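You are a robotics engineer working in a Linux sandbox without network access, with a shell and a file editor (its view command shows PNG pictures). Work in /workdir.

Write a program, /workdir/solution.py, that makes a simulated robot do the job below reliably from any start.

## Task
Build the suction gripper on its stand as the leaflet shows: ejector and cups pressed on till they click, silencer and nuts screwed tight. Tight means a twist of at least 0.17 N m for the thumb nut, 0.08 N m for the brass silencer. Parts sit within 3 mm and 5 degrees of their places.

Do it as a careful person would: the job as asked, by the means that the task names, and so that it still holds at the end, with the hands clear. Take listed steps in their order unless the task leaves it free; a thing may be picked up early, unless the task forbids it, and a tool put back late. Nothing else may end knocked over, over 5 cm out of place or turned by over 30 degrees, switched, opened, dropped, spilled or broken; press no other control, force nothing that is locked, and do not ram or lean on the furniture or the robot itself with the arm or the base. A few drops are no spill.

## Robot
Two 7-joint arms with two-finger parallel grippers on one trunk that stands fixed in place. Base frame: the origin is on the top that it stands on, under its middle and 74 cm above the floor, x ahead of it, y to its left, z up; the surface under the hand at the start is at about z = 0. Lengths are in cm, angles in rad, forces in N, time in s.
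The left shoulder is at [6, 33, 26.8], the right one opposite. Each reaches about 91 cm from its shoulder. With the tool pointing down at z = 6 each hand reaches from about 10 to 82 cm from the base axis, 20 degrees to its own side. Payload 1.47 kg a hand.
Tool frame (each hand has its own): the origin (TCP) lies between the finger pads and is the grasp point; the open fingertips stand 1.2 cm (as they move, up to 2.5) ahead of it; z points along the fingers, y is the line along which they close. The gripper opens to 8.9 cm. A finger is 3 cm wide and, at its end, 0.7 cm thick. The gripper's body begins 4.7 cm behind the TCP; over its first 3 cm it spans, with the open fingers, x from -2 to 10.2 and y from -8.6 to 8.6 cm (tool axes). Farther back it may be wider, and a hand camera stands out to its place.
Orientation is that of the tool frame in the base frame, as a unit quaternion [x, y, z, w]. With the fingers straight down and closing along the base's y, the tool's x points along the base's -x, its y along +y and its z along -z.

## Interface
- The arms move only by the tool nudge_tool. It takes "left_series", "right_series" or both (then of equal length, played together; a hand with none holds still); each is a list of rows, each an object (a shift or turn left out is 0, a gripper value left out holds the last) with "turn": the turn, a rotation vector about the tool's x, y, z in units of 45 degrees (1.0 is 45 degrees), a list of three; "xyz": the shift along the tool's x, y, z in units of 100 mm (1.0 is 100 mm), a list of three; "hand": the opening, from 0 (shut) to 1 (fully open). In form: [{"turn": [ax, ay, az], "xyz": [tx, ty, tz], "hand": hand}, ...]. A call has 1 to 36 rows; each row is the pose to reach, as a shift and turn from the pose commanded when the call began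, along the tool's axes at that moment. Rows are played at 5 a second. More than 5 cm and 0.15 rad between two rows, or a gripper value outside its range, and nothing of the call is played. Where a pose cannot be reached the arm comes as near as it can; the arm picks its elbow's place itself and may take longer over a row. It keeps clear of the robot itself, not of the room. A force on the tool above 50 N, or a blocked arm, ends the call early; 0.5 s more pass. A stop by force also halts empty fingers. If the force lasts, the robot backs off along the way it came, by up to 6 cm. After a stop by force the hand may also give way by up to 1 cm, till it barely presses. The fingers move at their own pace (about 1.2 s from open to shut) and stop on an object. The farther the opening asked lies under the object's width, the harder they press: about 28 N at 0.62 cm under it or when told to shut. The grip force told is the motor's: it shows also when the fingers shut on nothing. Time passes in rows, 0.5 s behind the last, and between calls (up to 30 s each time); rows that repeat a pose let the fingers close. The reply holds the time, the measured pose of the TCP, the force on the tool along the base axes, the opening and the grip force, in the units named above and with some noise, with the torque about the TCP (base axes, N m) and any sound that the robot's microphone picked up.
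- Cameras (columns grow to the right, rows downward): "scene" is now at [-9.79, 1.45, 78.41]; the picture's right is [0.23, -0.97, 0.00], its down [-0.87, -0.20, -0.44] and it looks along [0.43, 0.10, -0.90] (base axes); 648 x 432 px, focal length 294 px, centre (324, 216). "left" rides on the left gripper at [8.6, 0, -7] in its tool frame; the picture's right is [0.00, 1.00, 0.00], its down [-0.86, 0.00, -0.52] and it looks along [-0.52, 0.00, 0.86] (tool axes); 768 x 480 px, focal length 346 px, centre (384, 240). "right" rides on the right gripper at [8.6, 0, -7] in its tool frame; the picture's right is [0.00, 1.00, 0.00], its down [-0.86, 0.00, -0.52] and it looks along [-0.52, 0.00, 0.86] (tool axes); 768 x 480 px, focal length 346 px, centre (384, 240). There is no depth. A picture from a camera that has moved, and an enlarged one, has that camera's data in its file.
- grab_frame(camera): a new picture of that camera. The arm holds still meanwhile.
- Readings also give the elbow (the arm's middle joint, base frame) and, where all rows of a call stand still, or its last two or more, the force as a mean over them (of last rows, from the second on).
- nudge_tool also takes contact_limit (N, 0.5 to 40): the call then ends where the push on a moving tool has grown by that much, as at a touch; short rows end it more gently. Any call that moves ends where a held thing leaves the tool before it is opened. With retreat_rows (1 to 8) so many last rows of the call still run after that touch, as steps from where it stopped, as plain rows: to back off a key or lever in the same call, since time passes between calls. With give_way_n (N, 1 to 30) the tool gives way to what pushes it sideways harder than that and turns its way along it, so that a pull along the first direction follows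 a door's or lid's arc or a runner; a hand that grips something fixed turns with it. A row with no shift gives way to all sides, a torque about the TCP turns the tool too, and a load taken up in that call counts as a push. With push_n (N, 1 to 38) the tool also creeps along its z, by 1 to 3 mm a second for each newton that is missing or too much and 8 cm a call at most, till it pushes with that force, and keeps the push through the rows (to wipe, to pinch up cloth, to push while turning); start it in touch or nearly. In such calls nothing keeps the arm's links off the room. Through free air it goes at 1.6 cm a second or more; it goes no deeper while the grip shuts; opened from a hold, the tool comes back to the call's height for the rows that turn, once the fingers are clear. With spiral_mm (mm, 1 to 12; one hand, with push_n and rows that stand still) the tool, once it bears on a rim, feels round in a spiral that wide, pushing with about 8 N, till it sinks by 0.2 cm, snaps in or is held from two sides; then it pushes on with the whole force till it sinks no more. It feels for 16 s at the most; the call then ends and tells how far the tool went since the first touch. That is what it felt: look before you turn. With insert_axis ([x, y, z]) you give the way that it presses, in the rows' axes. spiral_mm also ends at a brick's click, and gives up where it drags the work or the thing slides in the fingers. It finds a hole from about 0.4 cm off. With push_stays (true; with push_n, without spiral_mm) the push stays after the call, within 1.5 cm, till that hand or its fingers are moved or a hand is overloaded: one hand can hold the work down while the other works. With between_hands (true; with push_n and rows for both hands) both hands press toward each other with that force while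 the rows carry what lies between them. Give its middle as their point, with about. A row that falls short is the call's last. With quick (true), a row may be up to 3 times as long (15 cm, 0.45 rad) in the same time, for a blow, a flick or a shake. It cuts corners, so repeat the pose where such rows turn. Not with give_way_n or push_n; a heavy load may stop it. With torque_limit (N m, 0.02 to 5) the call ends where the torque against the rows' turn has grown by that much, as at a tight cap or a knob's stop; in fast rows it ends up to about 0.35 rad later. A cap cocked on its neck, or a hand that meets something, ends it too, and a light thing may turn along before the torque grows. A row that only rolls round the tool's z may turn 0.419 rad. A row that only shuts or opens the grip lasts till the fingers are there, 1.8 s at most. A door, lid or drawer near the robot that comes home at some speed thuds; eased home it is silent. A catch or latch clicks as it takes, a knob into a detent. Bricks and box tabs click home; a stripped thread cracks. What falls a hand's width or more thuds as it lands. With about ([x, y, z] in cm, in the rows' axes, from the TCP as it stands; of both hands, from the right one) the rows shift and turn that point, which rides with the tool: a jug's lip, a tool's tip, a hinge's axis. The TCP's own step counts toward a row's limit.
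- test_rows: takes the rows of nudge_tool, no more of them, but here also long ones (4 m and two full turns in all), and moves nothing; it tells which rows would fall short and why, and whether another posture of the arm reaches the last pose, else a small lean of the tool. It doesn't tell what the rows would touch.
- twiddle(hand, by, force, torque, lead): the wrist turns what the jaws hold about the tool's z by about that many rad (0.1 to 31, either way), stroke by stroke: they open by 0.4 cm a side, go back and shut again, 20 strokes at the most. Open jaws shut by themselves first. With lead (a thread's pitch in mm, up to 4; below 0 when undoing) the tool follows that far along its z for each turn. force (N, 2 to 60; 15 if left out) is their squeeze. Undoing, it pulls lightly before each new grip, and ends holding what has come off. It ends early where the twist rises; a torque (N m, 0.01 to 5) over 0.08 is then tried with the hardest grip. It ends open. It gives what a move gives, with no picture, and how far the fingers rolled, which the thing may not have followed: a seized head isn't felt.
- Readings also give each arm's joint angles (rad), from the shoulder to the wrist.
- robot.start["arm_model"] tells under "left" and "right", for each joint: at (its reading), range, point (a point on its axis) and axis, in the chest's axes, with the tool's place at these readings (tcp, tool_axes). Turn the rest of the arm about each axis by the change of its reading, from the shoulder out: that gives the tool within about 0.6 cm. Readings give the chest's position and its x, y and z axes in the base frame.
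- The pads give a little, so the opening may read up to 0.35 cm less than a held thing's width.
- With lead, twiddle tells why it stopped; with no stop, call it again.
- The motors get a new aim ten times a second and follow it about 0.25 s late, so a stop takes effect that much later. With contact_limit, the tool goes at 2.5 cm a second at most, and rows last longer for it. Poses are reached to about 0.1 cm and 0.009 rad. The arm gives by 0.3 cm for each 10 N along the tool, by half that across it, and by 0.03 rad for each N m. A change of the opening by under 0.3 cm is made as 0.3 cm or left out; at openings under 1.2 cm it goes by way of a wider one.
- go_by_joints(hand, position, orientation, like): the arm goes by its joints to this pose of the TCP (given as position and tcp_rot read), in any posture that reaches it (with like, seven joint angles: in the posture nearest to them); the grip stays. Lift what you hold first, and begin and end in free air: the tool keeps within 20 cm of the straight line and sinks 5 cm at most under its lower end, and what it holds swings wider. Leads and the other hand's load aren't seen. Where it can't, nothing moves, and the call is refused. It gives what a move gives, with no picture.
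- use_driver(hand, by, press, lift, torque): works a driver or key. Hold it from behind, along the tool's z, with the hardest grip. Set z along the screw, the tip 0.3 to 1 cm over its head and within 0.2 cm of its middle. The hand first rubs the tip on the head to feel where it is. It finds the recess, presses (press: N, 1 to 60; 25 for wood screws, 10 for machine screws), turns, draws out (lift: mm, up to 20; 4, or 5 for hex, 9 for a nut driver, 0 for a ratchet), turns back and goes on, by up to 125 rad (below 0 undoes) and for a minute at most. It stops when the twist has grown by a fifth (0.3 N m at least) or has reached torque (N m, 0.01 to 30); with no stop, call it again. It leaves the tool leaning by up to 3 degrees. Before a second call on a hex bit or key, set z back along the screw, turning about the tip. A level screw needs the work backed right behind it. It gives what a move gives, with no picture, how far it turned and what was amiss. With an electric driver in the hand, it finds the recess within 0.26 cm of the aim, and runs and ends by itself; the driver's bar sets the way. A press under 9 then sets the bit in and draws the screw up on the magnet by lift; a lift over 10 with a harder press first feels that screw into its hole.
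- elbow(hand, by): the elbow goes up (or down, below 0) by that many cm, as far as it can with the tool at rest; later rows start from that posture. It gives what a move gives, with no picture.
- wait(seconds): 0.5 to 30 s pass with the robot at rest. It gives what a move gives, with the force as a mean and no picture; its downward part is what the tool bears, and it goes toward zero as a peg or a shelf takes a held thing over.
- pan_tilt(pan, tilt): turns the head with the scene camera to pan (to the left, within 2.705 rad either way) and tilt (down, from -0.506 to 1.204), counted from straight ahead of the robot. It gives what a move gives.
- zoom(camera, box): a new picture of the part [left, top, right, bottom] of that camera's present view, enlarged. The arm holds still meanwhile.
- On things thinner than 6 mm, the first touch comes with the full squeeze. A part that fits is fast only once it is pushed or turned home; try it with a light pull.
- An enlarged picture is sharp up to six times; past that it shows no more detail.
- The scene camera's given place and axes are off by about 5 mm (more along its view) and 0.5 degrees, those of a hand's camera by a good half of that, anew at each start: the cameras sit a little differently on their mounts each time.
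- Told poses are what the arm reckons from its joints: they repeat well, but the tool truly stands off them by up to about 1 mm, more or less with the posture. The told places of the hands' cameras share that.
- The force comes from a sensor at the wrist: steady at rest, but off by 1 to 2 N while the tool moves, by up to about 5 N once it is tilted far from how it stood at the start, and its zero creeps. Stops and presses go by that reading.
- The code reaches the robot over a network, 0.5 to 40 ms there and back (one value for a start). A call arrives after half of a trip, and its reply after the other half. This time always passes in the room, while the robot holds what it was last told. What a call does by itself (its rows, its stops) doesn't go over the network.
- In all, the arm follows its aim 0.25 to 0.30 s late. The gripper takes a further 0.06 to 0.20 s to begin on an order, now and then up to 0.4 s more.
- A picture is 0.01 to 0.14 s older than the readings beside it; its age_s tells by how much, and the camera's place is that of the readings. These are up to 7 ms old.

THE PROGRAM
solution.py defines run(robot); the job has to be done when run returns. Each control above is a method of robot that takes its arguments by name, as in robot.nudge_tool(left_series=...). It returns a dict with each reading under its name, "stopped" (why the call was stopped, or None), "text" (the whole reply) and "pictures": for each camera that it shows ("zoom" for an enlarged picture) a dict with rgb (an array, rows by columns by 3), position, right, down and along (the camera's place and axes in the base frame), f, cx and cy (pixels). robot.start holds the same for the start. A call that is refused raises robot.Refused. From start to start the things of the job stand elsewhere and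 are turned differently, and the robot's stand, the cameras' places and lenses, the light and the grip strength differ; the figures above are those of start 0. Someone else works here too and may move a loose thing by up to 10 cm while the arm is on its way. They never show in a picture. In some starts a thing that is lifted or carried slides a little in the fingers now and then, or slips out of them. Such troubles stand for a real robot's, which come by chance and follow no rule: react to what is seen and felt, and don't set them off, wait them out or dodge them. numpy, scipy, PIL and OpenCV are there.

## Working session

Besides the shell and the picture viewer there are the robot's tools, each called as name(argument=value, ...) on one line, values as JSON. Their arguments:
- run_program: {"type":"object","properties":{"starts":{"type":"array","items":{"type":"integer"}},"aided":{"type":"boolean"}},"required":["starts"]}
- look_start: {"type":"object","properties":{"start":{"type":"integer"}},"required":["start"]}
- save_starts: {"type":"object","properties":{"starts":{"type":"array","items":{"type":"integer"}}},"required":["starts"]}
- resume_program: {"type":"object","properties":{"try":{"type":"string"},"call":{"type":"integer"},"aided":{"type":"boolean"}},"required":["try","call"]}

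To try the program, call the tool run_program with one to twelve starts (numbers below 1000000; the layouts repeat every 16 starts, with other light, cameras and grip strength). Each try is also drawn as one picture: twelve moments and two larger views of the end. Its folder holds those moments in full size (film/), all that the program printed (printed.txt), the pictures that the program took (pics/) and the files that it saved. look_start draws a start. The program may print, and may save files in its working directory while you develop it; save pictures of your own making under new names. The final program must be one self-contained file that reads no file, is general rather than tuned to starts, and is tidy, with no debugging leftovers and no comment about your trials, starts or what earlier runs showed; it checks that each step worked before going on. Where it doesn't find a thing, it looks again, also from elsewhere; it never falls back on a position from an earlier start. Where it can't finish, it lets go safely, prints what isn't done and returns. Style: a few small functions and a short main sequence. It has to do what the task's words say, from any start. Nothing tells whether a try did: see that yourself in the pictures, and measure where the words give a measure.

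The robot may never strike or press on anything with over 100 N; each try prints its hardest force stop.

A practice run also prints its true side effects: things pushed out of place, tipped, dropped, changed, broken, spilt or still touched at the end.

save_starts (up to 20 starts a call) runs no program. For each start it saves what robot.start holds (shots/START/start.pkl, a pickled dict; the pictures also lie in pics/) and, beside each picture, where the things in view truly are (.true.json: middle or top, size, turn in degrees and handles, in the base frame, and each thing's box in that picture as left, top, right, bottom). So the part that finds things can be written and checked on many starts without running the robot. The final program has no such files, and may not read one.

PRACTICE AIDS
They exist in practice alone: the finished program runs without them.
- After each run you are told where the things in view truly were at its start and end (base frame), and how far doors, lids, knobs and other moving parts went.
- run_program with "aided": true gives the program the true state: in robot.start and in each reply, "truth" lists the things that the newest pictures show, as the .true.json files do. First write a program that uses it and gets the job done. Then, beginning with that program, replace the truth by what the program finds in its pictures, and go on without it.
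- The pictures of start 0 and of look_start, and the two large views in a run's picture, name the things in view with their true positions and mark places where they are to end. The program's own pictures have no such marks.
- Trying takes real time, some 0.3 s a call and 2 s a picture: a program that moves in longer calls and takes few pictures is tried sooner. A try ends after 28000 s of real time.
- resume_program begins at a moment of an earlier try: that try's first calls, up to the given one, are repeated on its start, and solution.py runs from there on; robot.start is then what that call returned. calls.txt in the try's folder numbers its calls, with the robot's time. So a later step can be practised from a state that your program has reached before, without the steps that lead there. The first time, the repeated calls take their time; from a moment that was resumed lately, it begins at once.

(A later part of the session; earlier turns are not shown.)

```bash
cd /workdir/dev; cat s3*.py s4*.py s5*.py s6*.py
```

```text
# ---------------------------------------------------------------- seeing

class View:
    """A picture, with its camera's pose as told and the shapes known to stand in the way."""

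    def __init__(self, picture, white, mount=np.eye(4)):
        self.rgb = picture["rgb"].astype(np.float32) / np.float32(white)
        self.f, self.centre = picture["f"], np.array([picture["cx"], picture["cy"]]) - 0.5
        axes = np.c_[picture["right"], picture["down"], picture["along"]]
        self.told = pose(picture["position"], Rotation.from_matrix(axes).as_matrix())
        self.mount = mount
        self.screens, self.blurs = [], {}
        self.news = np.ones((*self.rgb.shape[:2], 6), np.uint8)      # 0 where a known thing has that colour

    def expect(self, shape, T):
        """Notes a known shape: what it hides, and where its colours show."""
        self.screens.append((shape, T))
        corners = apply(inv(self.camera) @ T, shape.triangles)
        for colour in set(shape.colours):
            mask = np.ones(self.rgb.shape[:2], np.uint8)
            for triangle in self.pixels(corners[(shape.colours == colour) & (corners[..., 2] > 0.5).all(1)]).astype(np.int32):
                cv2.fillConvexPoly(mask, triangle, 0)
            self.news[..., min(colour, LIGHT)] *= cv2.erode(mask, np.ones((7, 7)))

    @property
    def camera(self):
        return self.told @ self.mount

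    @property
    def bare(self):
        view = copy(self)
        view.screens = []
        return view

    def pixels(self, points):
        return self.f * points[..., :2] / points[..., 2:] + self.centre

    def rays(self, pixels):
        return np.c_[(pixels - self.centre) / self.f, np.ones(len(pixels))]

    def shows(self, points):
        """Which points of the camera's frame are in the picture and not behind a screen."""
        uv = self.pixels(points)
        ok = (points[:, 2] > 1) & (uv > 3).all(1) & (uv < np.array(self.rgb.shape[1::-1]) - 4).all(1)
        for shape, T in self.screens:
            ok &= shape.cast(inv(self.camera) @ T, points / points[:, 2:])[0] > points[:, 2]
        return ok

    def blurred(self, sigma):
        sigma = 2 ** (round(2 * np.log2(max(sigma, 1))) / 2)
        if sigma not in self.blurs:
            self.blurs = dict([*self.blurs.items()][-1:])
            self.blurs[sigma] = cv2.GaussianBlur(cv2.log(self.rgb + 0.2), (0, 0), sigma)
        return self.blurs[sigma]

    def edges(self, shape, T):
        """Index, pixel, picture normal and length (cm across the view) of the shape's visible edge points."""
        i = shape.edges_seen(T)
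        i = i[self.shows(apply(T, shape.points[i]))]
        p = apply(T, shape.points[i])
        uv = self.pixels(p)
        way = (self.pixels(p + 0.01 * shape.tangents[i] @ T[:3, :3].T) - uv) * 100 * p[:, 2:] / self.f
        return i, uv, unit(way) @ [[0, 1], [-1, 0]], shape.lengths[i] * np.linalg.norm(way, axis=1)

    def match(self, shape, T, reach):
        """For each visible edge point, the best edge of the picture within reach (cm) and its weight."""
        i, uv, normal, length = self.edges(shape, T)
        if len(i) == 0:
            return i, uv, normal, length, length
        reach = max(3.0, reach * self.f / apply(T, shape.middle)[2])
        sigma, across = max(1.0, reach / 8), np.linspace(-reach, reach, 25)
        spots = uv[:, None] + across[:, None] * normal[:, None]

        def read(shift):
            q = (spots + sigma * shift[:, None]).astype(np.float32)
            return cv2.remap(self.blurred(sigma), q[..., 0], q[..., 1], cv2.INTER_LINEAR, None, cv2.BORDER_REPLICATE)

        side = normal @ [[0, 1], [-1, 0]]
        a, b, c, d = (read(s * normal + 1.5 * t * side) for s, t in product((1, -1), repeat=2))
        rise = np.linalg.norm(a + b - c - d, axis=2) - np.linalg.norm(a - b + c - d, axis=2)
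        peak = (rise[:, 1:-1] >= rise[:, :-2]) & (rise[:, 1:-1] > rise[:, 2:])
        strength = np.maximum(rise[:, 1:-1] - 0.03, 0) * peak
        strength = strength / (strength + 0.12)
        k = (strength * np.exp(-1.5 * (across[1:-1] / reach) ** 2)).argmax(1)
        row = np.arange(len(i))
        lo, mid, hi = (rise[row, k + j] for j in range(3))
        found = across[k + 1] + np.clip((hi - lo) / (4 * mid - 2 * lo - 2 * hi + 1e-9), -1, 1) * reach / 12
        return i, uv + found[:, None] * normal, normal, length, strength[row, k]


def adjust(shape, views, place, spread, reaches):
    """Finds the numbers x for which the shape's edges meet those of the pictures.

    place(x) gives the shape's pose in each view's camera frame, spread how far each number may be from 0.
    Returns x, the share of the edges that were met, and their length beyond what chance would meet."""
    x = np.zeros(len(spread))
    for reach in reaches:
        matches = [view.match(shape, T, reach) for view, T in zip(views, place(x))]
        length, strength = (np.concatenate([m[k] for m in matches]) for k in (3, 4))

        def misses(x):
            points = [apply(T, shape.points[m[0]]) for T, m in zip(place(x), matches)]
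            return np.concatenate([((v.pixels(p) - m[1]) * m[2]).sum(1) * p[:, 2] / v.f
                                   for v, p, m in zip(views, points, matches)])

        miss = misses(x)
        J = np.array([(misses(x + d) - miss) / 1e-4 for d in 1e-4 * np.eye(len(x))]).T
        change = 0 * x
        for width in reach * np.array([1, 0.5, 0.3, 0.25]):
            near = 1 / (1 + ((miss + J @ change) / width) ** 2)
            weighted = J.T * length * strength * near ** 2 / width ** 2
            change = -np.linalg.solve(weighted @ J + np.diag(np.power(spread, -2.0)), weighted @ miss + x / spread / spread)
        x = x + change
    met = (length * strength * near).sum()
    return x, met / (length.sum() + 1e-9), met - 0.2 * length.sum()



def ramp(values, none, full):
    return np.clip((values - none) / (full - none), 0, 1)


def colour_shares(rgb):
    """How well each pixel goes with BLUE, RED, BRASS, DARK, LIGHT and STEEL, from 0 to 1."""
    r, g, b = np.moveaxis(rgb, -1, 0) / (rgb.sum(-1) + 0.3)
    blue, red = ramp(b - r, 0.08, 0.18), ramp(r - g, 0.14, 0.24)
    brass = ramp(g - b, 0.03, 0.09) * (1 - red)
    grey, level = 1 - np.maximum.reduce([blue, red, brass]), rgb.mean(-1)
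    return np.stack([blue, red, brass, grey * ramp(level, 0.7, 0.5), grey * ramp(level, 0.45, 0.65), grey / 2], -1)


def colour_votes(rgb, news):
    """How much each pixel speaks for or against each colour; a colour that known things have there is no news."""
    return np.minimum(2 * colour_shares(rgb) - 1, news) * (2, 3, 2, 2, 1, 0.5)


def ground_height(ground, points):
    """The height of the table, holder or stand under each point."""
    height = np.zeros(points.shape[:-1])
    for thing in ground:
        local = apply(inv(thing.T), points)
        for half_x, half_y, z in thing.kind.floors:
            over = (np.abs(local[..., :2]) < (half_x - 0.25, half_y - 0.25)).all(-1) & (local[..., 2] > z - 1.3)
            height[over] = np.maximum(height[over], z)
    return height


def settle(shape, T, eye, ground):
    """Shifts the pose along the line of sight till the shape rests on what is under it."""
    slide = np.linspace(-2.5, 2.5, 251)[:, None] * unit(apply(T, shape.middle) - eye)
    corners = apply(T, shape.corners)
    points = slide[:, None] + corners[corners[:, 2] < corners[:, 2].min() + 1.2]
    air = (points[..., 2] - ground_height(ground, points)).min(1)
    return pose(slide[np.argmin(20 * np.abs(air) + np.linalg.norm(slide, axis=1))]) @ T


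def refine(shape, T, views, spread, reaches, axes=np.eye(3), nudges=()):
    """Fits a pose by shifts and turns about the axes, starting from T and from each nudge off it.

    Gives the pose, the share of its edges that were met and its score."""
    frame, fits = pose(apply(T, shape.middle), axes), []
    for nudge in (np.zeros(6), *nudges):
        def moved(x):
            return frame @ step(nudge + x) @ inv(frame) @ T

        x, share, surplus = adjust(shape, views, lambda x: [inv(v.camera) @ moved(x) for v in views], np.array(spread), reaches)
        fits.append((moved(x), share, surplus / shape.radius + sum(colour_score(v, shape, moved(x)) for v in views)))
    return max(fits, key=lambda fit: fit[2])


def colour_samples(view, shape, T):
    """Pixels spread over the shape at T (camera frame), its colours there and the area of each, in radii squared."""
    middle = apply(T, shape.middle)
    spots = middle + np.c_[np.mgrid[-10:11, -10:11].reshape(2, -1).T, np.zeros(441)] * shape.radius / 8
    rays = spots / spots[:, 2:]
    depth, colour = shape.cast(T, rays)
    i = np.nonzero(colour >= 0)[0]
    i = i[view.shows(rays[i] * depth[i, None])]
    return view.pixels(rays[i]), colour[i], 1 / 64


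def within(points, zone):
    return ((points > zone[0]) & (points < zone[1])).all(1)


def cue_spots(kind, view, ground, zone):
    """Places in the zone (low corner, high corner) that show the kind's colour, the clearest first, with the floor's height."""
    pixels = view.f * kind.shape.radius * view.camera[2, 2] / -view.camera[2, 3]
    stride = int(np.clip(pixels / 6, 1, 12))
    v, u = np.mgrid[:view.rgb.shape[0]:stride, :view.rgb.shape[1]:stride]
    rgb, news = (cv2.resize(np.float32(image), u.shape[::-1], interpolation=cv2.INTER_AREA)
                 for image in (view.rgb, view.news[..., kind.cue]))

    def spread(values, radii):
        return cv2.GaussianBlur(np.ascontiguousarray(values), (0, 0), min(radii * pixels / stride, 30))

    cue = colour_shares(rgb)[..., kind.cue] * (0.2 + 0.8 * news)
    if kind is EJECTOR:
        level = rgb.mean(2)
        cue = cue + ramp(level / cv2.morphologyEx(level, cv2.MORPH_OPEN, np.ones((int(pixels / stride) + 2,) * 2)), 1.2, 2)
    clear = np.where(spread(cue, 0.3) > 0.06, 1 + spread(cue, 0.3) - spread(cue, 1), 0)
    order = np.argsort(-clear, axis=None)[:(clear > 0).sum()]
    rays = view.rays(np.c_[u.flat[order], v.flat[order]] + stride / 2) @ view.camera[:3, :3].T
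    eye, spots = view.camera[:3, 3], []
    for level in sorted({0, *(floor[2] for thing in ground for floor in thing.kind.floors)}):
        points = eye + rays * (level + kind.cue_z - eye[2]) / np.minimum(rays[:, 2:], -0.1)
        ok = (ground_height(ground, points) == level) & within(points, zone)
        ok[ok] = view.shows(apply(inv(view.camera), points[ok]))
        spots += [(rank, points[rank], level) for rank in np.nonzero(ok)[0]]
    return [spot[1:] for spot in sorted(spots, key=lambda spot: spot[0])]


def patch_round(view, middle, scale):
    """Maps of the edges in eight directions and of the colours, 101 pixels wide, round a pixel of the picture."""
    def cut(image):
        return cv2.warpAffine(image, np.c_[scale * np.eye(2), 50 - scale * middle], (101, 101), borderMode=cv2.BORDER_REPLICATE)

    rgb = cut(cv2.GaussianBlur(view.rgb, (0, 0), max(0.3, 0.5 / scale)))
    down, right = np.gradient(cv2.GaussianBlur(np.log(rgb + 0.2), (0, 0), 0.8), axis=(0, 1))
    rise = np.stack([np.linalg.norm(np.cos(a) * right + np.sin(a) * down, axis=2) for a in np.arange(8) * np.pi / 8], 2)
    rise = np.maximum(rise - np.roll(rise, 4, 2) - 0.008, 0)
    return np.dstack([rise / (rise + 0.04) - 0.3, colour_votes(rgb, cut(view.news))]).astype(np.float32)


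def guesses(kind, view, spot, level):
    """The poses near the spot that suit the picture best, out of all the ways that the kind can lie."""
    shape, eye, to_camera = kind.shape, view.camera[:3, 3], inv(view.camera)
    seen = apply(to_camera, spot)
    middle, scale = view.pixels(seen), 20 * seen[2] / (shape.radius * view.f)
    windows = np.lib.stride_tricks.sliding_window_view(patch_round(view, middle, scale), (41, 41), axis=(0, 1))
    found = []
    for rest, period in kind.rests:
        height = level + (apply(rest, shape.middle) - apply(rest, shape.corners))[:, 2].max()

        def lying(ray, yaw):
            return pose(eye + ray * (height - eye[2]) / ray[2]) @ turn(Z, yaw) @ rest @ pose(-shape.middle)

        rated = []
        for yaw in range(0, period, 12 if shape.radius < 4 else 4):
            T = to_camera @ lying(spot - eye, yaw)
            _, edge, normal, length = view.bare.edges(shape, T)
            face, colour, area = colour_samples(view.bare, shape, T)
            u, v = np.clip(np.rint((np.r_[edge, face] - middle) * scale + 30), 0, 60).astype(int).T
            channel = np.r_[np.rint(np.arctan2(normal[:, 1], normal[:, 0]) * 8 / np.pi).astype(int) % 8, 8 + colour]
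            score = np.tensordot(np.r_[length / shape.radius, np.full(len(face), area)], windows[v, u, channel], 1)
            shift = np.array(np.unravel_index(score.argmax(), score.shape))[::-1] - 20
            rated.append((score.max(), yaw, lying(view.camera[:3, :3] @ view.rays((middle + shift / scale)[None])[0], yaw)))
        peaks = [r for k, r in enumerate(rated) if r[0] >= max(rated[k - 1][0], rated[(k + 1) % len(rated)][0])]
        found += sorted(peaks, key=lambda r: -r[0])[:3]
    return [(score, T) for score, _, T in sorted(found, key=lambda r: -r[0])[:4]]


def rate(kind, T, view, ground):
    """Fits a guess to the picture; gives a score and the pose."""
    shape, eye = kind.shape, view.camera[:3, 3]
    fine = max(0.12, 2.5 * np.linalg.norm(apply(T, shape.middle) - eye) / view.f)
    lean = 0.03 if kind in PARTS else 0.002
    T = refine(shape, T, [view], (1, 1, 0.02, lean, lean, 0.2), np.geomspace(max(fine, 0.12 * shape.radius + 0.1), fine, 5))[0]
    T, _, score = refine(shape, settle(shape, T, eye, ground), [view], (1, 1, 0.01, lean, lean, 0.2), [fine])
    return score, T


def colour_score(view, shape, T):
    uv, colour, area = colour_samples(view, shape, inv(view.camera) @ T)
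    u, v = np.rint(uv).astype(int).T
    return area * colour_votes(view.rgb[v, u], view.news[v, u])[np.arange(len(u)), colour].sum()


def overlap(view, thing, other):
    """The share of the thing that the picture would show at the other's place and about its depth."""
    points = apply(inv(view.camera), thing.cloud)
    depth = other.kind.shape.cast(inv(view.camera) @ other.T, points / points[:, 2:])[0]
    return np.mean(np.abs(depth - points[:, 2]) < max(3, other.kind.shape.radius))


def find(kind, views, ground, zone, tries, known=()):
    """Things of that kind in the pictures, other than the known ones, as (score, thing), the best first."""
    found, spacing = [], min(kind.shape.radius, 10)
    for view in views:
        tried = []
        for spot, level in cue_spots(kind, view, ground, zone):
            if len(tried) < tries and all(np.linalg.norm(spot - other) > spacing for other in tried):
                tried.append(spot)
                found += [(*rate(kind, T, view, ground), view) for score, T in guesses(kind, view, spot, level) if score > 0.5 * kind.sure]
    best = []
    for score, T, view in sorted(found, key=lambda entry: -entry[0]):
        thing = Thing(kind, T, kind not in (STAND, LEAFLET))
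        if all(overlap(view, thing, other) < 0.35 for other in (*known, *(other for _, other in best))):
            best.append((score, thing))
    return best

# ---------------------------------------------------------------- the gripper and the arm as geometry

OPEN, PAD = 8.9, 1.6
DOWN = turn(Y, 180)
LENS_AXIS = np.array([-0.518, 0, 0.8555])


def fingertip(gap):
    """How far the fingertips stand ahead of the TCP; they swing on 5.5 cm links."""
    return np.sqrt(5.5 ** 2 - (gap / 2 - 0.9) ** 2) - 3.0


def gripper_boxes(gap):
    """Boxes (low corner, high corner) round the gripper, in the tool's frame."""
    g, tip = gap / 2, fingertip(gap)
    finger = [((-PAD, g, tip - 4.2), (PAD, g + 0.7, tip)),
              ((-0.95, g, tip - 4.2), (0.95, g + 1.35, tip - 0.85)),
              ((-1.5, min(g, 1.2), -5), (1.5, g + 2.3, tip - 3.95)),
              ((-0.9, g, -5), (0.9, g + 3.4, tip - 5)),
              ((-0.9, 3, -9), (0.9, g + 5.2 - 0.1 * gap, tip - 5.9))]
    mirrored = [((a[0], -b[1], a[2]), (b[0], -a[1], b[2])) for a, b in finger]
    body = [((-2.5, -5.2, -8), (2.5, 5.2, -4.6)), ((-3.8, -5.2, -18), (3.8, 5.2, -8)),
            ((-5.6, -1.7, -12.5), (0, 1.7, -7.9)), ((0, -1.4, -13), (10.6, 1.4, -8)), ((6.8, -1.4, -10), (10.6, 1.4, -6.2))]
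    return np.array(finger + mirrored + body)


def box_distance(boxes, points):
    """The least distance of the points from the boxes; below 0 inside."""
    out = np.abs(points[:, None] - boxes.mean(1)) - (boxes[:, 1] - boxes[:, 0]) / 2
    return (np.linalg.norm(np.maximum(out, 0), axis=2) + np.minimum(out.max(2), 0)).min(initial=np.inf)


def box_points(boxes, n=2):
    shares = np.array(list(product(np.linspace(0, 1, n), repeat=3)))
    return (boxes[:, :1] + shares * (boxes[:, 1:] - boxes[:, :1])).reshape(-1, 3)


def finger_shape(gap, margin=0.12):
    """The fingers as a camera sees them, a little enlarged."""
    return Shape([(rect(*(b - a)[:2] / 2, *(a + b)[:2] / 2), [(margin, a[2]), (margin, b[2] + margin)], DARK)
                  for a, b in gripper_boxes(gap)[[0, 1, 2, 5, 6, 7]]], 5)


class Linkage:
    """Joint angles to tool pose and back, for one arm."""

    def __init__(self, start, name):
        model, chest = start["arm_model"][name], np.array(start["chest position"])
        self.at, self.limits = np.array(model["at"]), np.array(model["range"])
        self.points, self.axes = np.array(model["point"]) + chest, unit(np.array(model["axis"]))
        self.tool = pose(model["tcp"] + chest, Rotation.from_quat(start[name + "_tcp_rot"]).as_matrix())

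    def forward(self, q):
        """The tool's pose, and a point and the direction of each joint's axis."""
        T, points, axes = np.eye(4), [], []
        for point, axis, R in zip(self.points, self.axes, Rotation.from_rotvec(self.axes * (q - self.at)[:, None]).as_matrix()):
            points.append(apply(T, point))
            axes.append(T[:3, :3] @ axis)
            T = T @ pose(point - R @ point, R)
        return T @ self.tool, np.array(points), np.array(axes)

    def solve(self, goal, q):
        """Joint angles near q that reach the goal well inside their limits, or None."""
        ease = np.array([1, 1, 0.25, 1, 1, 1, 1])
        for _ in range(40):
            T, points, axes = self.forward(q)
            miss = np.r_[(goal - T)[:3, 3] / 30, cv2.Rodrigues(goal[:3, :3] @ T[:3, :3].T)[0][:, 0]]
            if np.abs(miss).max() < 2e-3:
                return q if q[3] > 0.65 else None
            J = np.r_[np.cross(axes, T[:3, 3] - points).T / 30, axes.T]
            change = ease * (J.T @ np.linalg.solve(J * ease @ J.T + 1e-3 * np.eye(6), miss))
            q = np.clip(q + change / max(1, np.abs(change).max() / 0.5), self.limits[:, 0] + 0.15, self.limits[:, 1] - 0.15)
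        return None

    def postures(self, goal):
        """Postures that reach the goal, the easiest first."""
        way = goal[:3, 3] - 22 * goal[:3, 2] - self.points[0]
        swing = np.arctan2(way[1], way[0]) * self.axes[0, 2]
        seeds = [np.array([swing, -0.2, 0, 2.0, roll, 1.3, spin]) for roll, spin in product((0, 1.2, -1.2), (0, 2.2, -2.2))]
        found = []
        for q in (self.solve(goal, seed) for seed in seeds):
            if q is not None and all(np.abs(q - other).max() > 0.15 for other in found):
                found.append(q)
        return sorted(found, key=self.strain)

    def turned_out(self, goal, side):
        """A posture for the goal with the shoulder turned so that it is least in the other arm's way."""
        return self.solve(goal, self.postures(goal)[0] + side * self.axes[0, 2] * np.array([1.2, 0, -1.2, 0, 0, 0, 0]))

    def strain(self, q):
        room = np.minimum(q - self.limits[:, 0], self.limits[:, 1] - q)
        return 4 * np.maximum(0.55 - room, 0).sum() + abs(q[2]) + 0.3 * abs(q[4]) + 3 * max(0, 0.35 - abs(q[5]))

    def balls(self, q):
        """The tool's pose, and the middles of balls of 6.5 cm radius that cover the arm from shoulder to flange."""
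        T, p, axes = self.forward(q)
        bend = p[4] + axes[4] * ((p[3] - p[4]) @ axes[4])
        chain = [p[1], p[2], p[3], (3 * bend + p[4]) / 4, p[4], apply(T, -25 * Z), apply(T, -18 * Z)]
        return T, np.concatenate([np.linspace(a, b, 4)[1:] for a, b in zip(chain, chain[1:])])

    def keep_out(self, q):
        """Middles and radii of balls round the trunk and this arm's shoulder, which the other gripper may not enter."""
        _, p, axes = self.forward(q)
        rods = [(p[1] - 8.8 * axes[1], p[1] + 8.8 * axes[1], 6), (p[1] * (1, 1, 0), p[1], 7.8), (p[1], p[2], 8.5),
                ((-4.7, 0, 0), (-4.7, 0, 22), 5.3)]
        return np.concatenate([np.linspace((*a, radius), (*b, radius), 9) for a, b, radius in rods])


# ---------------------------------------------------------------- the robot

STILL = np.zeros((3, 6))


def table_white(picture):
    """The colour of the grey table in a camera's first picture."""
    rgb = picture["rgb"].astype(float)
    rows, columns = rgb.shape[:2]
    rgb = (rgb[:rows // 3] if picture["position"][0] > 0 else rgb[rows // 3:2 * rows // 3, columns // 4:-columns // 4]).reshape(-1, 3)
    level = rgb.mean(1)
    return np.median(rgb[level > 0.7 * np.percentile(level, 70)], axis=0)


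class Camera:
    def __init__(self, robot, name):
        first = robot.start["pictures"][name]
        self.robot, self.name, self.white = robot, name, table_white(first)
        self.first, self.size = View(first, self.white), np.array(first["rgb"].shape[1::-1])
        self.told, self.mount = self.first.told, np.eye(4)      # the mount is the true camera in the told one's frame

    def aim(self, pan):
        """Turns the head to the bench."""
        self.robot.pan_tilt(pan=pan, tilt=1.1)
        self.told = View(self.robot.grab_frame(camera=self.name)["pictures"][self.name], self.white).told

    def shoot(self, points):
        """An enlarged picture that holds the points (base frame)."""
        points = apply(inv(self.told @ self.mount), points)
        uv = np.clip(self.first.pixels(points[points[:, 2] > 1]), 0, self.size)
        half = self.size / 2 * np.clip((np.ptp(uv, axis=0) / self.size).max(), 1 / 6, 0.98)
        middle = np.clip((uv.min(0) + uv.max(0)) / 2, half, self.size - half)
        box = [int(v) for v in (*(middle - half), *(middle + half))]
        return View(self.robot.zoom(camera=self.name, box=box)["pictures"]["zoom"], self.white, self.mount)


class Hand:
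    """One arm with its gripper and camera."""

    def __init__(self, robot, name):
        self.robot, self.name, self.reading = robot, name, robot.start
        self.side = 1 if name == "left" else -1
        self.linkage, self.camera = Linkage(robot.start, name), Camera(robot, name)
        self.lens = inv(self.T) @ self.camera.first.told
        self.home = pose((36, self.side * 46, 60)) @ turn(Z, -self.side * 90) @ DOWN
        self.home_q = self.linkage.turned_out(self.home, self.side)
        self.keep_out = self.linkage.keep_out(self.home_q)
        self.part = self.hold = None        # the thing held and its pose in the tool's frame
        self.width = self.lay = None        # its width there, and a pose in which it can lie on the bench
        self.heard = ""

    def read(self, what):
        return np.array(self.reading[f"{self.name}_{what}"])

    @property
    def T(self):
        return pose(self.read("position"), Rotation.from_quat(self.read("tcp_rot")).as_matrix())

    @property
    def q(self):
        return self.read("joint angles")

    @property
    def gap(self):
        return float(self.read("finger_gap"))

    @property
    def boxes(self):
        """Boxes round the gripper and what it holds."""
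        held = [apply(self.hold, self.part.kind.shape.corners)] if self.part else []
        return np.array([*gripper_boxes(self.gap), *[(corners.min(0), corners.max(0)) for corners in held]])

    @property
    def squash(self):
        """How the fingers flatten the held part, in its own frame."""
        kind, across = self.part.kind, self.hold[1, :3]
        loss = np.clip(self.width - self.gap - 0.05, 0, kind.give) / self.width
        return pose(kind.shape.middle, np.eye(3) - loss * np.outer(across, across)) @ pose(-kind.shape.middle)

    def call(self, control, **arguments):
        try:
            self.reading = getattr(self.robot, control)(**arguments)
        except self.robot.Refused as refusal:
            raise Refused(f"the {self.name} arm refused a move ({refusal})")
        self.heard += str(self.reading.get("heard", ""))
        if self.part and self.gap < 0.3:
            name, self.part = self.part.kind.name, None
            raise Lost(f"the {name} slipped out of the fingers")
        if self.part:
            self.part.T = self.T @ self.hold
        return self.reading

    def play(self, steps, gap=None, **options):
        grip = {} if gap is None else {"hand": float(np.clip(gap / OPEN, 0, 1))}
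        rows = [{"xyz": list(s[:3] / 10), "turn": list(s[3:] / (np.pi / 4)), **grip} for s in steps]
        return self.call("nudge_tool", **{self.name + "_series": rows}, **options)

    def move(self, goal, pace=2.5, gap=None, **options):
        """A straight move, pace cm a row; tells why it was stopped, if it was."""
        way = between(self.T, goal)
        rows = int(min(33, max(np.linalg.norm(way[:3]) / pace, np.linalg.norm(way[3:]) / 0.1))) + 1
        shares = [*np.linspace(0, 1, rows + 1)[1:], 1, 1]
        return self.play([way * share for share in shares], gap, **options)["stopped"]

    def reach(self, goal, **options):
        """A straight move that is repeated till the hand is within half a millimetre."""
        for _ in range(4):
            self.move(goal, **options)
            if np.linalg.norm((self.T - goal)[:3, 3]) < 0.05:
                break

    def go(self, T, q):
        """Swings the arm by its joints; tells whether the robot found a way."""
        try:
            self.call("go_by_joints", hand=self.name, position=list(T[:3, 3]), like=list(q),
                      orientation=list(Rotation.from_matrix(T[:3, :3]).as_quat()))
        except Refused:
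            return False
        if np.linalg.norm((self.T - T)[:3, 3]) > 1:
            raise Trouble(f"the {self.name} arm was stopped on its way")
        return True

    def grip(self, gap):
        self.play(STILL, gap)

    def look(self, points):
        self.camera.told = self.T @ self.lens
        view = self.camera.shoot(points)
        view.tool = view.told @ inv(self.lens)
        view.expect(finger_shape(self.gap), view.tool)
        return view
```

```bash
cd /workdir/dev; cat s7*.py s8*.py
```

```text
# ---------------------------------------------------------------- planning

BACK, HIGH = 7, 15.5        # how far before a grip the hand looks; the height above which it travels
HULL = box_points(gripper_boxes(6))
CHANCE = np.random.default_rng(0)
POST = Kind("post", Shape([(disc(sides=12), [(7, 0), (7, 1.2), (5.5, 1.2), (5.5, 33)], STEEL)], 0.8), STEEL, [])


class Bench:
    """What is known to stand on the bench, and the room that it leaves."""

    def __init__(self, robot):
        self.hands, self.head = [Hand(robot, name) for name in HANDS], Camera(robot, "scene")
        self.things = [Thing(POST, pose(at), False) for at in ((0, 0, 0), (6, 33, 0), (6, -33, 0))]
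        self.stand = self.leaflet = None
        self.setbacks = 0       # failed attempts at the present step; they vary the choice of grips
        self.doubts = []        # places where a part was expected and not found

    @property
    def ground(self):
        return [thing for thing in self.things if thing.kind.floors]

    @property
    def parts(self):
        return [thing for thing in self.things if thing.kind in PARTS]

    def loose(self, kind):
        return [thing for thing in self.things if thing.kind is kind and thing.loose]

    def other(self, hand):
        return self.hands[hand is self.hands[0]]

    def room(self, T, boxes, skip=None, more=()):
        """How far boxes in the frame T stay from the wall and from all things but one."""
        corners = apply(T, box_points(boxes))
        low, high = corners.min(0), corners.max(0)
        room = [min(3, self.leaflet.middle[0] + 2 - high[0]) if low[2] > 0.15 else -1]
        for thing in (*self.things, *more):
            if thing is not skip and np.linalg.norm(thing.middle - T[:3, 3]) < thing.kind.shape.radius + 22:
                cloud = thing.cloud
                cloud = cloud[((cloud > low - (3, 3, 0.15)) & (cloud < high + 3)).all(1)]
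                room.append(box_distance(boxes, apply(inv(T), cloud)) - (0.8 if thing.kind in (LEAFLET, POST) else 0))
        return min(room)

    def arm_clear(self, hand, q):
        """Whether the arm keeps off the wall, the bench, the leaflet, the stand and the parked arm."""
        T, balls = hand.linkage.balls(q)
        near, out = np.r_[self.leaflet.cloud, self.stand.cloud[::20] + 6 * Z], self.other(hand).keep_out
        return ((np.abs(balls[:, :2]) < (self.leaflet.middle[0] - 4, 58)).all() and balls[:, 2].min() > 11 and cdist(balls, near).min() > 7
                and (cdist(balls, out[:, :3]) > out[:, 3] + 4.4).all() and (cdist(apply(T, HULL), out[:, :3]) > out[:, 3]).all())

    def way_clear(self, hand, start, end):
        """Whether the arm can swing from one posture to the other."""
        other = self.other(hand)
        fingers = apply(other.T, box_points(other.boxes, 4))
        for q in np.linspace(start, end, 14)[1:-1]:
            T = hand.linkage.forward(q)[0]
            if min(self.room(T, hand.boxes, hand.part), box_distance(hand.boxes, apply(inv(T), fingers))) < 1.2:
                return False
            if not self.arm_clear(hand, q):
                return False
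        return True

    def postures(self, hand, T, work=None):
        """Postures at T from which the arm can go straight on to the pose of work."""
        found = [q for q in hand.linkage.postures(T if work is None else work) if hand.linkage.strain(q) < 3]
        found = [hand.linkage.solve(T, q) for q in found if self.arm_clear(hand, q)]
        return [q for q in found if q is not None and self.arm_clear(hand, q)]

    def routes(self, hand, goal, work=None):
        """Free ways to the goal, as lists of poses with their postures: direct, over the top or by way of the middle."""
        postures = [hand.home_q] if goal is hand.home else self.postures(hand, goal, work)
        middle = pose((32, 15 * hand.side, 40)) @ DOWN
        for lift, via in ((0, False), (10, False), (0, True), (10, True)):
            for q in postures[:4]:
                ends = [(hand.T, hand.q), (goal, q)]
                stops = [(pose(lift * Z) @ T, near) for T, near in ends if lift and T[2, 3] < 40]
                stops = [(T, hand.linkage.solve(T, near)) for T, near in stops]
                if via:
                    stops.insert(int(lift and hand.T[2, 3] < 40), (middle, hand.linkage.postures(middle)[0]))
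                legs = [ends[0], *stops, ends[1]]
                if all(b[1] is not None and self.way_clear(hand, a[1], b[1]) for a, b in zip(legs, legs[1:])):
                    yield legs[1:]


def aloft(T, boxes):
    """The pose, raised if need be till the boxes are above all that stands on the bench."""
    return pose(max(0, HIGH - apply(T, box_points(boxes))[:, 2].min()) * Z) @ T


def backed(T, distance=BACK):
    return T @ pose(-distance * Z)


@dataclass
class Grip:
    tool: np.ndarray        # the tool's pose in the part's frame
    width: float
    cost: float
    spare: float = 1.6      # how much wider the fingers stand as they come

    def boxes(self, wide=True):
        return np.concatenate([gripper_boxes(self.width + extra) for extra in {0, wide * self.spare}])


def grips(sites, angles=(0,), slides=(0,), depths=(0.4,)):
    """Grips at the sites, by the angle of approach, the place on the pads and how far the tips pass the site."""
    for rank, (point, axes, width) in enumerate(sites):
        for axis, sign, angle in product(axes, (1, -1), angles):
            z = turn(axis, angle)[:3, :3] @ (-Z if abs(axis[2]) < 0.5 else Y)
            frame = pose(point, np.c_[np.cross(sign * axis, z), sign * axis, z])
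            for slide, depth in product(slides, depths):
                cost = 0.1 * rank + 0.6 * abs(slide) + 2 * (max(depths) - depth)
                yield Grip(frame @ pose((slide, 0, depth - fingertip(width))), width, cost)


def any_grips(sites):
    return grips(sites, range(0, 360, 15), (0, 0.7, -0.7, 1.25, -1.25), (0.55, 0.4, 0.25))


def workable(bench, part, candidates, hands, wanted=lambda hand, grip: True):
    """The hands and grips by which the part can be picked up: those with most room first, then the plainest."""
    ranked = []
    for grip in candidates:
        T = part.T @ grip.tool
        lean = degrees_between(T[:3, 2], -Z)
        if lean < 70 and abs(T[2, 1]) < 0.3:
            for rank, hand in enumerate(hands):
                facing = unit((T[:3, 3] - hand.linkage.points[0])[:2]) @ T[:2, 0]
                cost = grip.cost + lean / 25 + max(T[2, 0] * -1.5, 0) + 0.7 * rank + 0.15 * facing
                ranked.append((cost + bench.setbacks * CHANCE.random(), hand, grip))
    ranked.sort(key=lambda entry: entry[0])
    for spare, margin, limit in ((1.6, 0.6, 1), (1.0, 0.25, 3), (0.8, 0.08, np.inf)):
        for cost, hand, grip in ranked:
            grip, T = replace(grip, spare=spare), part.T @ grip.tool
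            way = [T, backed(T, BACK / 2), backed(T), aloft(backed(T), grip.boxes())]
            if cost < ranked[0][0] + limit and all(bench.room(W, grip.boxes(), part) > margin for W in way):
                own = box_distance(gripper_boxes(grip.width + 0.3), apply(inv(grip.tool), part.kind.shape.cloud))
                if own > 0.03 and bench.postures(hand, way[-1], T) and wanted(hand, grip):
                    yield hand, grip


def apart(giving, taking, margin=0.3):
    """Whether two grips on one part leave each other room to come, open and go."""
    for moving, still in ((giving, taking), (taking, giving)):
        points = apply(inv(moving.tool) @ still.tool, box_points(still.boxes(False), 5))
        if any(box_distance(moving.boxes(), points + back * Z) < margin for back in (0, 1.5, 4)):
            return False
    return True


def meetings(bench, giver, giving, taking):
    """Poses in mid-air at which a part can pass from the giver's grip to the other hand's."""
    across = unit(giving.tool[:3, 2] - taking.tool[:3, 2])
    along = unit(giving.tool[:3, 2] + taking.tool[:3, 2] + 0.01 * giving.tool[:3, 0])
    along = unit(along - across * (along @ across))
    level = pose(axes=np.c_[-giver.side * Y, -Z, giver.side * X] @ np.c_[across, along, np.cross(across, along)].T)
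    for swing, tip, roll in product((0, 25, -25), (0, 20, -20), (0, -30, 30, -60, 60, -90, 90, 180)):
        T = pose((min(34, bench.leaflet.middle[0] - 24), 0, 30)) @ turn(Z, swing) @ turn(X, tip) @ turn(Y, roll) @ level
        stops = [(hand, grip, backed(T @ grip.tool, BACK + 3), T @ grip.tool)
                 for hand, grip in ((giver, giving), (bench.other(giver), taking))]
        if all(min(bench.room(W, grip.boxes()) for W in way) > 2.5 and bench.postures(hand, *way) for hand, grip, *way in stops):
            yield T


def landings(bench, hand, hold, seat, width):
    """The turns about its own axis with which the hand can bring a part so held onto its seat."""
    def tool(angle):
        return bench.stand.T @ seat.T @ turn(Z, angle) @ inv(hold)

    for angle in sorted(seat.kind.turns, key=lambda a: unit((tool(a)[:3, 3] - hand.linkage.points[0])[:2]) @ tool(a)[:2, 0]):
        T = tool(angle)
        if bench.room(T, gripper_boxes(width + 1.2), hand.part or seat.part) > 0.3 and bench.postures(hand, pose(9 * Z) @ T, T):
            yield angle


def can_land(bench, hand, grip, seat):
    return next(landings(bench, hand, inv(grip.tool), seat, grip.width), None) is not None


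def passing(bench, part, hands, seat):
    """A plan to turn the part upright by passing it on: the giver, both grips and where they meet."""
    takings = list(grips(part.kind.top_grips[:3]))
    takings = takings[::3] if len(takings) > 6 else takings
    takings = {hand: [taking for taking in takings if can_land(bench, bench.other(hand), taking, seat)] for hand in hands}
    for giver, giving in workable(bench, part, any_grips(part.kind.low_grips), hands):
        for taking in takings[giver]:
            T = next(meetings(bench, giver, giving, taking), None) if apart(giving, taking) else None
            if T is not None:
                return giver, giving, taking, T
    return None


def plan_to_mount(bench, part, seat):
    """A hand and a grip that lead to the seat, directly or by passing the part on; None if there is none."""
    hands = sorted(bench.hands, key=lambda hand: abs(hand.T[1, 3]) / 4 - hand.side * part.middle[1])
    if part.T[2, 2] < 0.9:
        return passing(bench, part, hands, seat)
    candidates = grips(part.kind.top_grips[:3], slides=(0, 0.6, -0.6))
    return next(workable(bench, part, candidates, hands, lambda hand, grip: can_land(bench, hand, grip, seat)), None)


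def plan_to_move(bench, part):
    hands, kind = sorted(bench.hands, key=lambda hand: -hand.side * part.middle[1]), part.kind
    return next(workable(bench, part, any_grips([*kind.top_grips, *kind.odd_grips, *kind.low_grips]), hands), None)


def free_places(bench, hand, T):
    """Poses like T in which the held part could be set down with room all round, the roomiest first."""
    part = hand.part
    clouds = np.concatenate([thing.cloud[::5, :2] for thing in bench.things if thing is not part])
    spots = np.array([(x, y) for x in range(15, 48, 3) for y in range(-39, 40, 3) if np.hypot(x - 6, abs(y) - 33) > 25])
    room = np.minimum(cdist(spots, clouds).min(1), part.kind.shape.radius + 7) + 0.3 * bench.setbacks * CHANCE.random(len(spots))
    room -= 0.04 * cdist(spots, [(33, 0), part.middle[:2]]).sum(1)
    rest = pose((0, 0, -apply(T, part.kind.shape.corners)[:, 2].min())) @ T
    rest = pose(-apply(rest, part.kind.shape.middle) * (1, 1, 0)) @ rest
    for spot, yaw in product(spots[np.argsort(-room)[:30]], (0, 45, -45, 90, -90, 180)):
        yield pose((*spot, 0)) @ turn(Z, yaw) @ rest


# ---------------------------------------------------------------- moving and looking about

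def travel(bench, hand, goal, work=None):
    """Swings the arm to a pose in free air, in a posture from which it can go on to the pose of work."""
    for _ in range(2):
        for legs in bench.routes(hand, goal, work):
            if hand.go(*legs[0]):
                if all(hand.go(*leg) for leg in legs[1:]):
                    return
                break
    raise Trouble(f"the {hand.name} arm has no free way")


def rise(hand):
    """Draws the hand back along its fingers and lifts it to the height for travel."""
    if aloft(hand.T, hand.boxes)[2, 3] > hand.T[2, 3] + 0.5:
        if hand.T[2, 2] > -0.995:
            hand.move(backed(hand.T), pace=1.5)
        hand.move(aloft(hand.T, hand.boxes), pace=1.5)


def park(bench, hand):
    if np.linalg.norm((hand.T - hand.home)[:3, 3]) > 2:
        rise(hand)
        travel(bench, hand, hand.home)


def come_to(bench, hand, T, work, gap=None):
    """Brings the hand down to T from above, with the other hand out of the way."""
    park(bench, bench.other(hand))
    rise(hand)
    travel(bench, hand, aloft(T, hand.boxes), work)
    if hand.move(T, gap=gap, contact_limit=8) or np.linalg.norm((hand.T - T)[:3, 3]) > 0.5:
        raise Trouble(f"the {hand.name} hand did not get down")


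def ball(middle, radius):
    return middle + radius * np.r_[np.eye(3), -np.eye(3)]


def with_screens(view, things):
    for thing in things:
        view.expect(thing.kind.shape, thing.T)
    return view


def overview(bench, front=3, back=60, side=54):
    """Pictures of the whole bench, with the arms out of the way."""
    for hand in bench.hands:
        park(bench, hand)
    views = [bench.head.shoot([(x, y + shift, 0) for x in (front, back) for y in (-22, 22)]) for shift in (30 - side, 0, side - 30)]
    return views + [hand.look([(x, hand.side * y, 0) for x in (front, back) for y in (0, side)]) for hand in bench.hands]


def views_of_stand(bench, hand, margin=0):
    """Pictures of the stand from all round."""
    views = []
    for yaw, back, height in ((90, 1, 21), (180, -1, 25), (-90, 1, 21), (0, 4, 31)):
        T = pose(bench.stand.T[:3, 3] + (height + margin / 2) * Z) @ turn(Z, yaw) @ DOWN @ pose(back * X)
        if bench.room(T, gripper_boxes(OPEN)) > 2 and bench.postures(hand, T):
            come_to(bench, hand, T, T, OPEN)
            views.append(hand.look(np.r_[bench.stand.cloud, ball(bench.stand.T[:3, 3], 7 + margin)[[0, 1, 3, 4]]]))
    return views


def calibrate(camera, views, stand, spread, enough):
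    """Fits the stand's pose (six numbers) and the camera's seat (six more) to the pictures, till enough edges are met."""
    spread, vague, fits = np.array(spread), [0, 1] if camera.name in HANDS else [9, 10], []
    for shift in sorted(product(range(-3, 4), repeat=2), key=np.linalg.norm):
        start = np.zeros(12)
        start[vague] = shift * spread[vague]

        def place(x):
            return [inv(view.told @ step((start + x)[6:])) @ stand.T @ step(start + x) for view in views]

        x, share, _ = adjust(STAND.shape, views, place, spread, (1.5, 1, 0.6, 0.4, 0.25, 0.15, 0.1, 0.1))
        fits.append((share, start + x))
        if share > enough:
            break
    share, x = max(fits, key=lambda fit: fit[0])
    if share < enough / 2:
        raise Trouble(f"the {camera.name} camera does not see the stand")
    stand.T, camera.mount[:] = stand.T @ step(x), step(x[6:])


def find_large(bench, kind, view):
    zone = np.array([(1, -50, 0), (62 + kind.cue_z, 55, 20)])
    for score, thing in find(kind, [with_screens(view, bench.things)], [], zone, 25 if kind is LEAFLET else 6):
        if score > kind.sure and thing.middle[0] < 80 and abs(thing.middle[1]) < 50:
            bench.things.append(thing)
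            return thing
    raise Trouble(f"the {kind.name} is not to be seen")


def find_parts(bench, views, zone, tries, doubt):
    """Adds the parts that are still missing, as far as the pictures show them; tells whether all are known."""
    for view in views:
        with_screens(view, bench.things)
    for kind in PARTS:
        missing = kind.count - sum(thing.kind is kind for thing in bench.parts)
        found = find(kind, views, bench.ground, np.array(zone), tries + missing, bench.parts) if missing else []
        found = [(score, sum(np.linalg.norm(part.middle - place) < 2 for place in bench.doubts), part) for score, part in found]
        found = [(score - 2 * doubts, part) for score, doubts, part in found if score - doubt * doubts > kind.sure]
        for _, part in sorted(found, key=lambda pair: -pair[0])[:missing]:
            bench.things.append(part)
            for view in views:
                view.expect(kind.shape, part.T)
    return len(bench.parts) == sum(kind.count for kind in PARTS)


def survey(bench, far=None, near=None):
    """Finds the holder and all loose parts anew: from afar, if need be from round the stand, and last in the outskirts."""
    far = far or overview(bench)
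    bench.things = [thing for thing in bench.things if not thing.loose]
    holder = find_large(bench, HOLDER, bench.head.shoot(ball(30 * X, 60)))
    holder.T = refine(HOLDER.shape, holder.T, far[:3], (1, 1, 0.01, 0.002, 0.002, 0.1), (1.2, 0.7, 0.4, 0.3))[0]
    if find_parts(bench, far, [(1, -52, 0), (63, 58, 5)], 3, 2):
        return
    near = near or views_of_stand(bench, bench.hands[int(bench.stand.middle[1] > 10)], 6)
    if not find_parts(bench, near, [(1, -52, 0), (63, 58, 9)], 12, 2):
        find_parts(bench, overview(bench, -8, 72, 62), [(-8, -62, 0), (72, 62, 9)], 20, 0)


def get_to_know(bench):
    """Finds everything on the bench, and how the three cameras really sit."""
    bench.things = [thing for thing in bench.things if thing.kind is POST]
    for hand in sorted(bench.hands, key=lambda hand: -hand.side * hand.T[1, 3]):
        hand.go(hand.home, hand.home_q)
    bench.head.aim(0.04 * bench.setbacks * (-1) ** bench.setbacks)
    view = bench.head.shoot(ball(30 * X, 60))
    bench.leaflet, bench.stand = find_large(bench, LEAFLET, view), find_large(bench, STAND, view)
    far, near = overview(bench), []
    for hand in bench.hands:
        views = views_of_stand(bench, hand)
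        calibrate(hand.camera, views, bench.stand, [1, 1, 0.003, 3e-4, 3e-4, 0.05] + [0.3] * 3 + [0.006] * 3, 0.45)
        near += views
    bench.stand.T = max((refine(STAND.shape, bench.stand.T @ key, near, (0.1, 0.1, 0.003, 3e-4, 3e-4, 0.01), (0.2, 0.15, 0.15))
                         for key in (FLAT, turn(Z, 180))), key=lambda fit: fit[2])[0]
    calibrate(bench.head, far[:3], bench.stand, [1e-4] * 6 + [0.1, 0.1, 0.3, 0.01, 0.01, 0.003], 0.2)
    bench.leaflet.T = rate(LEAFLET, bench.leaflet.T, view.bare, [])[1]
    survey(bench, far, near)


# ---------------------------------------------------------------- picking up

SIDEWAYS = [np.r_[x, y, 0, 0, 0, 0] for x, y in product((0.2, -0.2), repeat=2)]
SLIDES = [np.r_[x, 0, z, 0, pitch, 0] for x, z, pitch in product((0, 0.6, -0.6), (0, 0.6), (0, 0.25, -0.25))][1:]
CLOSE = (0.5, 0.35, 0.2, 0.12, 0.08, 0.08)


def all_but(bench, thing):
    return [other for other in bench.things if other is not thing]


def look_at(bench, hand, part):
    """Finds the part anew from close by; tells whether it lies as it was thought to."""
    kind, middle = part.kind, part.middle
    view = with_screens(hand.look(ball(middle, kind.shape.radius + 2)), all_but(bench, part))
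    found = find(kind, [view], bench.ground, middle + np.outer((-1, 1), np.full(3, kind.shape.radius + 1.5)), 4)
    score, T = max([rate(kind, part.T, view, bench.ground), *[(s, thing.T) for s, thing in found]], key=lambda pair: pair[0])
    if score < kind.sure and refine(kind.shape, T, [view], np.full(6, 0.001), [0.12])[1] < 0.35:
        bench.doubts.append(middle)
        raise Lost(f"the {kind.name} is gone")
    T = min((T @ turn(Z, a) for a in kind.turns), key=lambda T: np.abs(T - part.T)[:3, :3].sum())
    change, part.T = between(part.T, T), T
    return np.linalg.norm(change[:3]) < 0.8 and np.linalg.norm(change[3:]) < 0.25


def close_on(hand, part, grip):
    """Moves in from the pose for looking, and shuts the fingers on the part."""
    T = part.T @ grip.tool
    hand.move(backed(T, 5), gap=grip.width + grip.spare)
    if hand.move(T, contact_limit=5) and np.linalg.norm((hand.T - T)[:3, 3]) > 0.25:
        hand.move(backed(T))
        raise Trouble(f"the fingers met something on the way to the {part.kind.name}")
    hand.grip(0)
    if not max(0.3, grip.width - part.kind.give - 0.6) < hand.gap < grip.width + 0.4:
        hand.grip(grip.width + grip.spare)
        hand.move(backed(T))
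        raise Trouble(f"the fingers missed the {part.kind.name}")
    hand.part, hand.hold, hand.width = part, inv(hand.T) @ part.T, grip.width


def check_hold(hand, view):
    """Measures how the part sits between the fingers."""
    part = hand.part
    T, _, score = refine(part.kind.shape, view.tool @ hand.hold @ hand.squash, [view], (0.3, 0.2, 0.15, 0.03, 0.1, 0.03), CLOSE,
                         view.tool[:3, :3], SLIDES)
    if score < 0.5:
        raise Trouble(f"the {part.kind.name} sits askew in the fingers")
    hand.hold = inv(view.tool) @ T @ inv(hand.squash)
    part.T = hand.T @ hand.hold


def let_go(hand):
    hand.part = None
    hand.grip(hand.width + 1.2)


def pick_up(bench, hand, part, grip):
    """Picks the part up, unless a close look shows that the grip has to be chosen anew."""
    come_to(bench, hand, backed(part.T @ grip.tool), part.T @ grip.tool, grip.width + 3)
    if look_at(bench, hand, part):
        hand.lay = part.T
        close_on(hand, part, grip)
        rise(hand)
    return hand.part is not None


def pass_on(bench, giver, giving, taking, T):
    """Hands the part to the other hand in mid-air."""
    taker, part = bench.other(giver), giver.part
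    travel(bench, giver, T @ giving.tool)
    check_hold(giver, giver.look(ball(part.middle, part.kind.shape.radius + 1)))
    if not apart(replace(giving, tool=inv(giver.hold)), taking, 0.1):
        raise Trouble(f"the {part.kind.name} has slid too far to be passed on")
    giver.move(T @ inv(giver.hold))
    travel(bench, taker, backed(T @ taking.tool, BACK + 3), T @ taking.tool)
    taker.move(backed(part.T @ taking.tool), gap=taking.width + taking.spare)
    view = taker.look(ball(part.middle, part.kind.shape.radius + 1))
    view.expect(finger_shape(giver.gap, 0.25), giver.T)
    seen = refine(part.kind.shape, part.T @ giver.squash, [view], (0.3, 0.3, 0.04, 0.02, 0.02, 0.02), CLOSE, view.camera[:3, :3])[0]
    part.T = seen @ inv(giver.squash)
    close_on(taker, part, taking)
    taker.lay = FLAT
    let_go(giver)
    giver.move(backed(giver.T, BACK + 3), pace=1.5)
    return taker


def set_down(bench, hand):
    """Puts the held part down the way up that it lay, where there is room round it."""
    park(bench, bench.other(hand))
    rise(hand)
    for place in free_places(bench, hand, hand.lay):
        tool = place @ inv(hand.hold)
        room = bench.room(pose(Z) @ tool, gripper_boxes(hand.width + 1.2), hand.part)
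        if room > 1.5 and any(bench.routes(hand, aloft(tool, hand.boxes), tool)):
            come_to(bench, hand, pose(3 * Z) @ tool, tool)
            hand.move(pose(-0.3 * Z) @ tool, pace=0.2, contact_limit=3)
            let_go(hand)
            rise(hand)
            return
    raise Trouble("there is no free place on the bench")


def move_aside(bench, part):
    """Carries the part to a free place or, if it is hemmed in, its nearest neighbour that can be taken."""
    def distance(thing):
        return cdist(thing.cloud[::5], part.cloud[::5]).min()

    for thing in sorted((thing for thing in bench.parts if thing.loose and distance(thing) < 5), key=distance):
        plan = plan_to_move(bench, thing)
        if plan:
            return pick_up(bench, plan[0], thing, plan[1]) and set_down(bench, plan[0])
    bench.doubts.append(part.middle)
    raise Trouble(f"there is no room to pick up the {part.kind.name}")


def fetch(bench, seat):
    """Gets a part for the seat into a hand, held from above; gives that hand."""
    for _ in range(6):
        parts = sorted(bench.loose(seat.kind), key=lambda part: np.linalg.norm(part.middle - bench.stand.middle))
        if not parts:
            raise Lost(f"no {seat.kind.name} is to be seen")
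        part = parts[bench.setbacks // 2 % len(parts)]
        plan = plan_to_mount(bench, part, seat)
        if not plan:
            move_aside(bench, part)
        elif pick_up(bench, plan[0], part, plan[1]):
            return pass_on(bench, *plan) if plan[2:] else plan[0]
    raise Trouble(f"the {seat.kind.name} could not be picked up")


def clear_round_stand(bench, seats):
    """Moves away the parts that could not be reached any more once others are mounted."""
    for part in bench.parts:
        if np.linalg.norm(part.middle - bench.stand.middle) < 17:
            k, seat = next((k, seat) for k, seat in enumerate(seats) if seat.kind is part.kind)
            later = copy(bench)
            later.things = bench.things + [Thing(s.kind, bench.stand.T @ s.T, False) for s in seats[:k]]
            if not plan_to_mount(later, part, seat):
                move_aside(bench, part)
```

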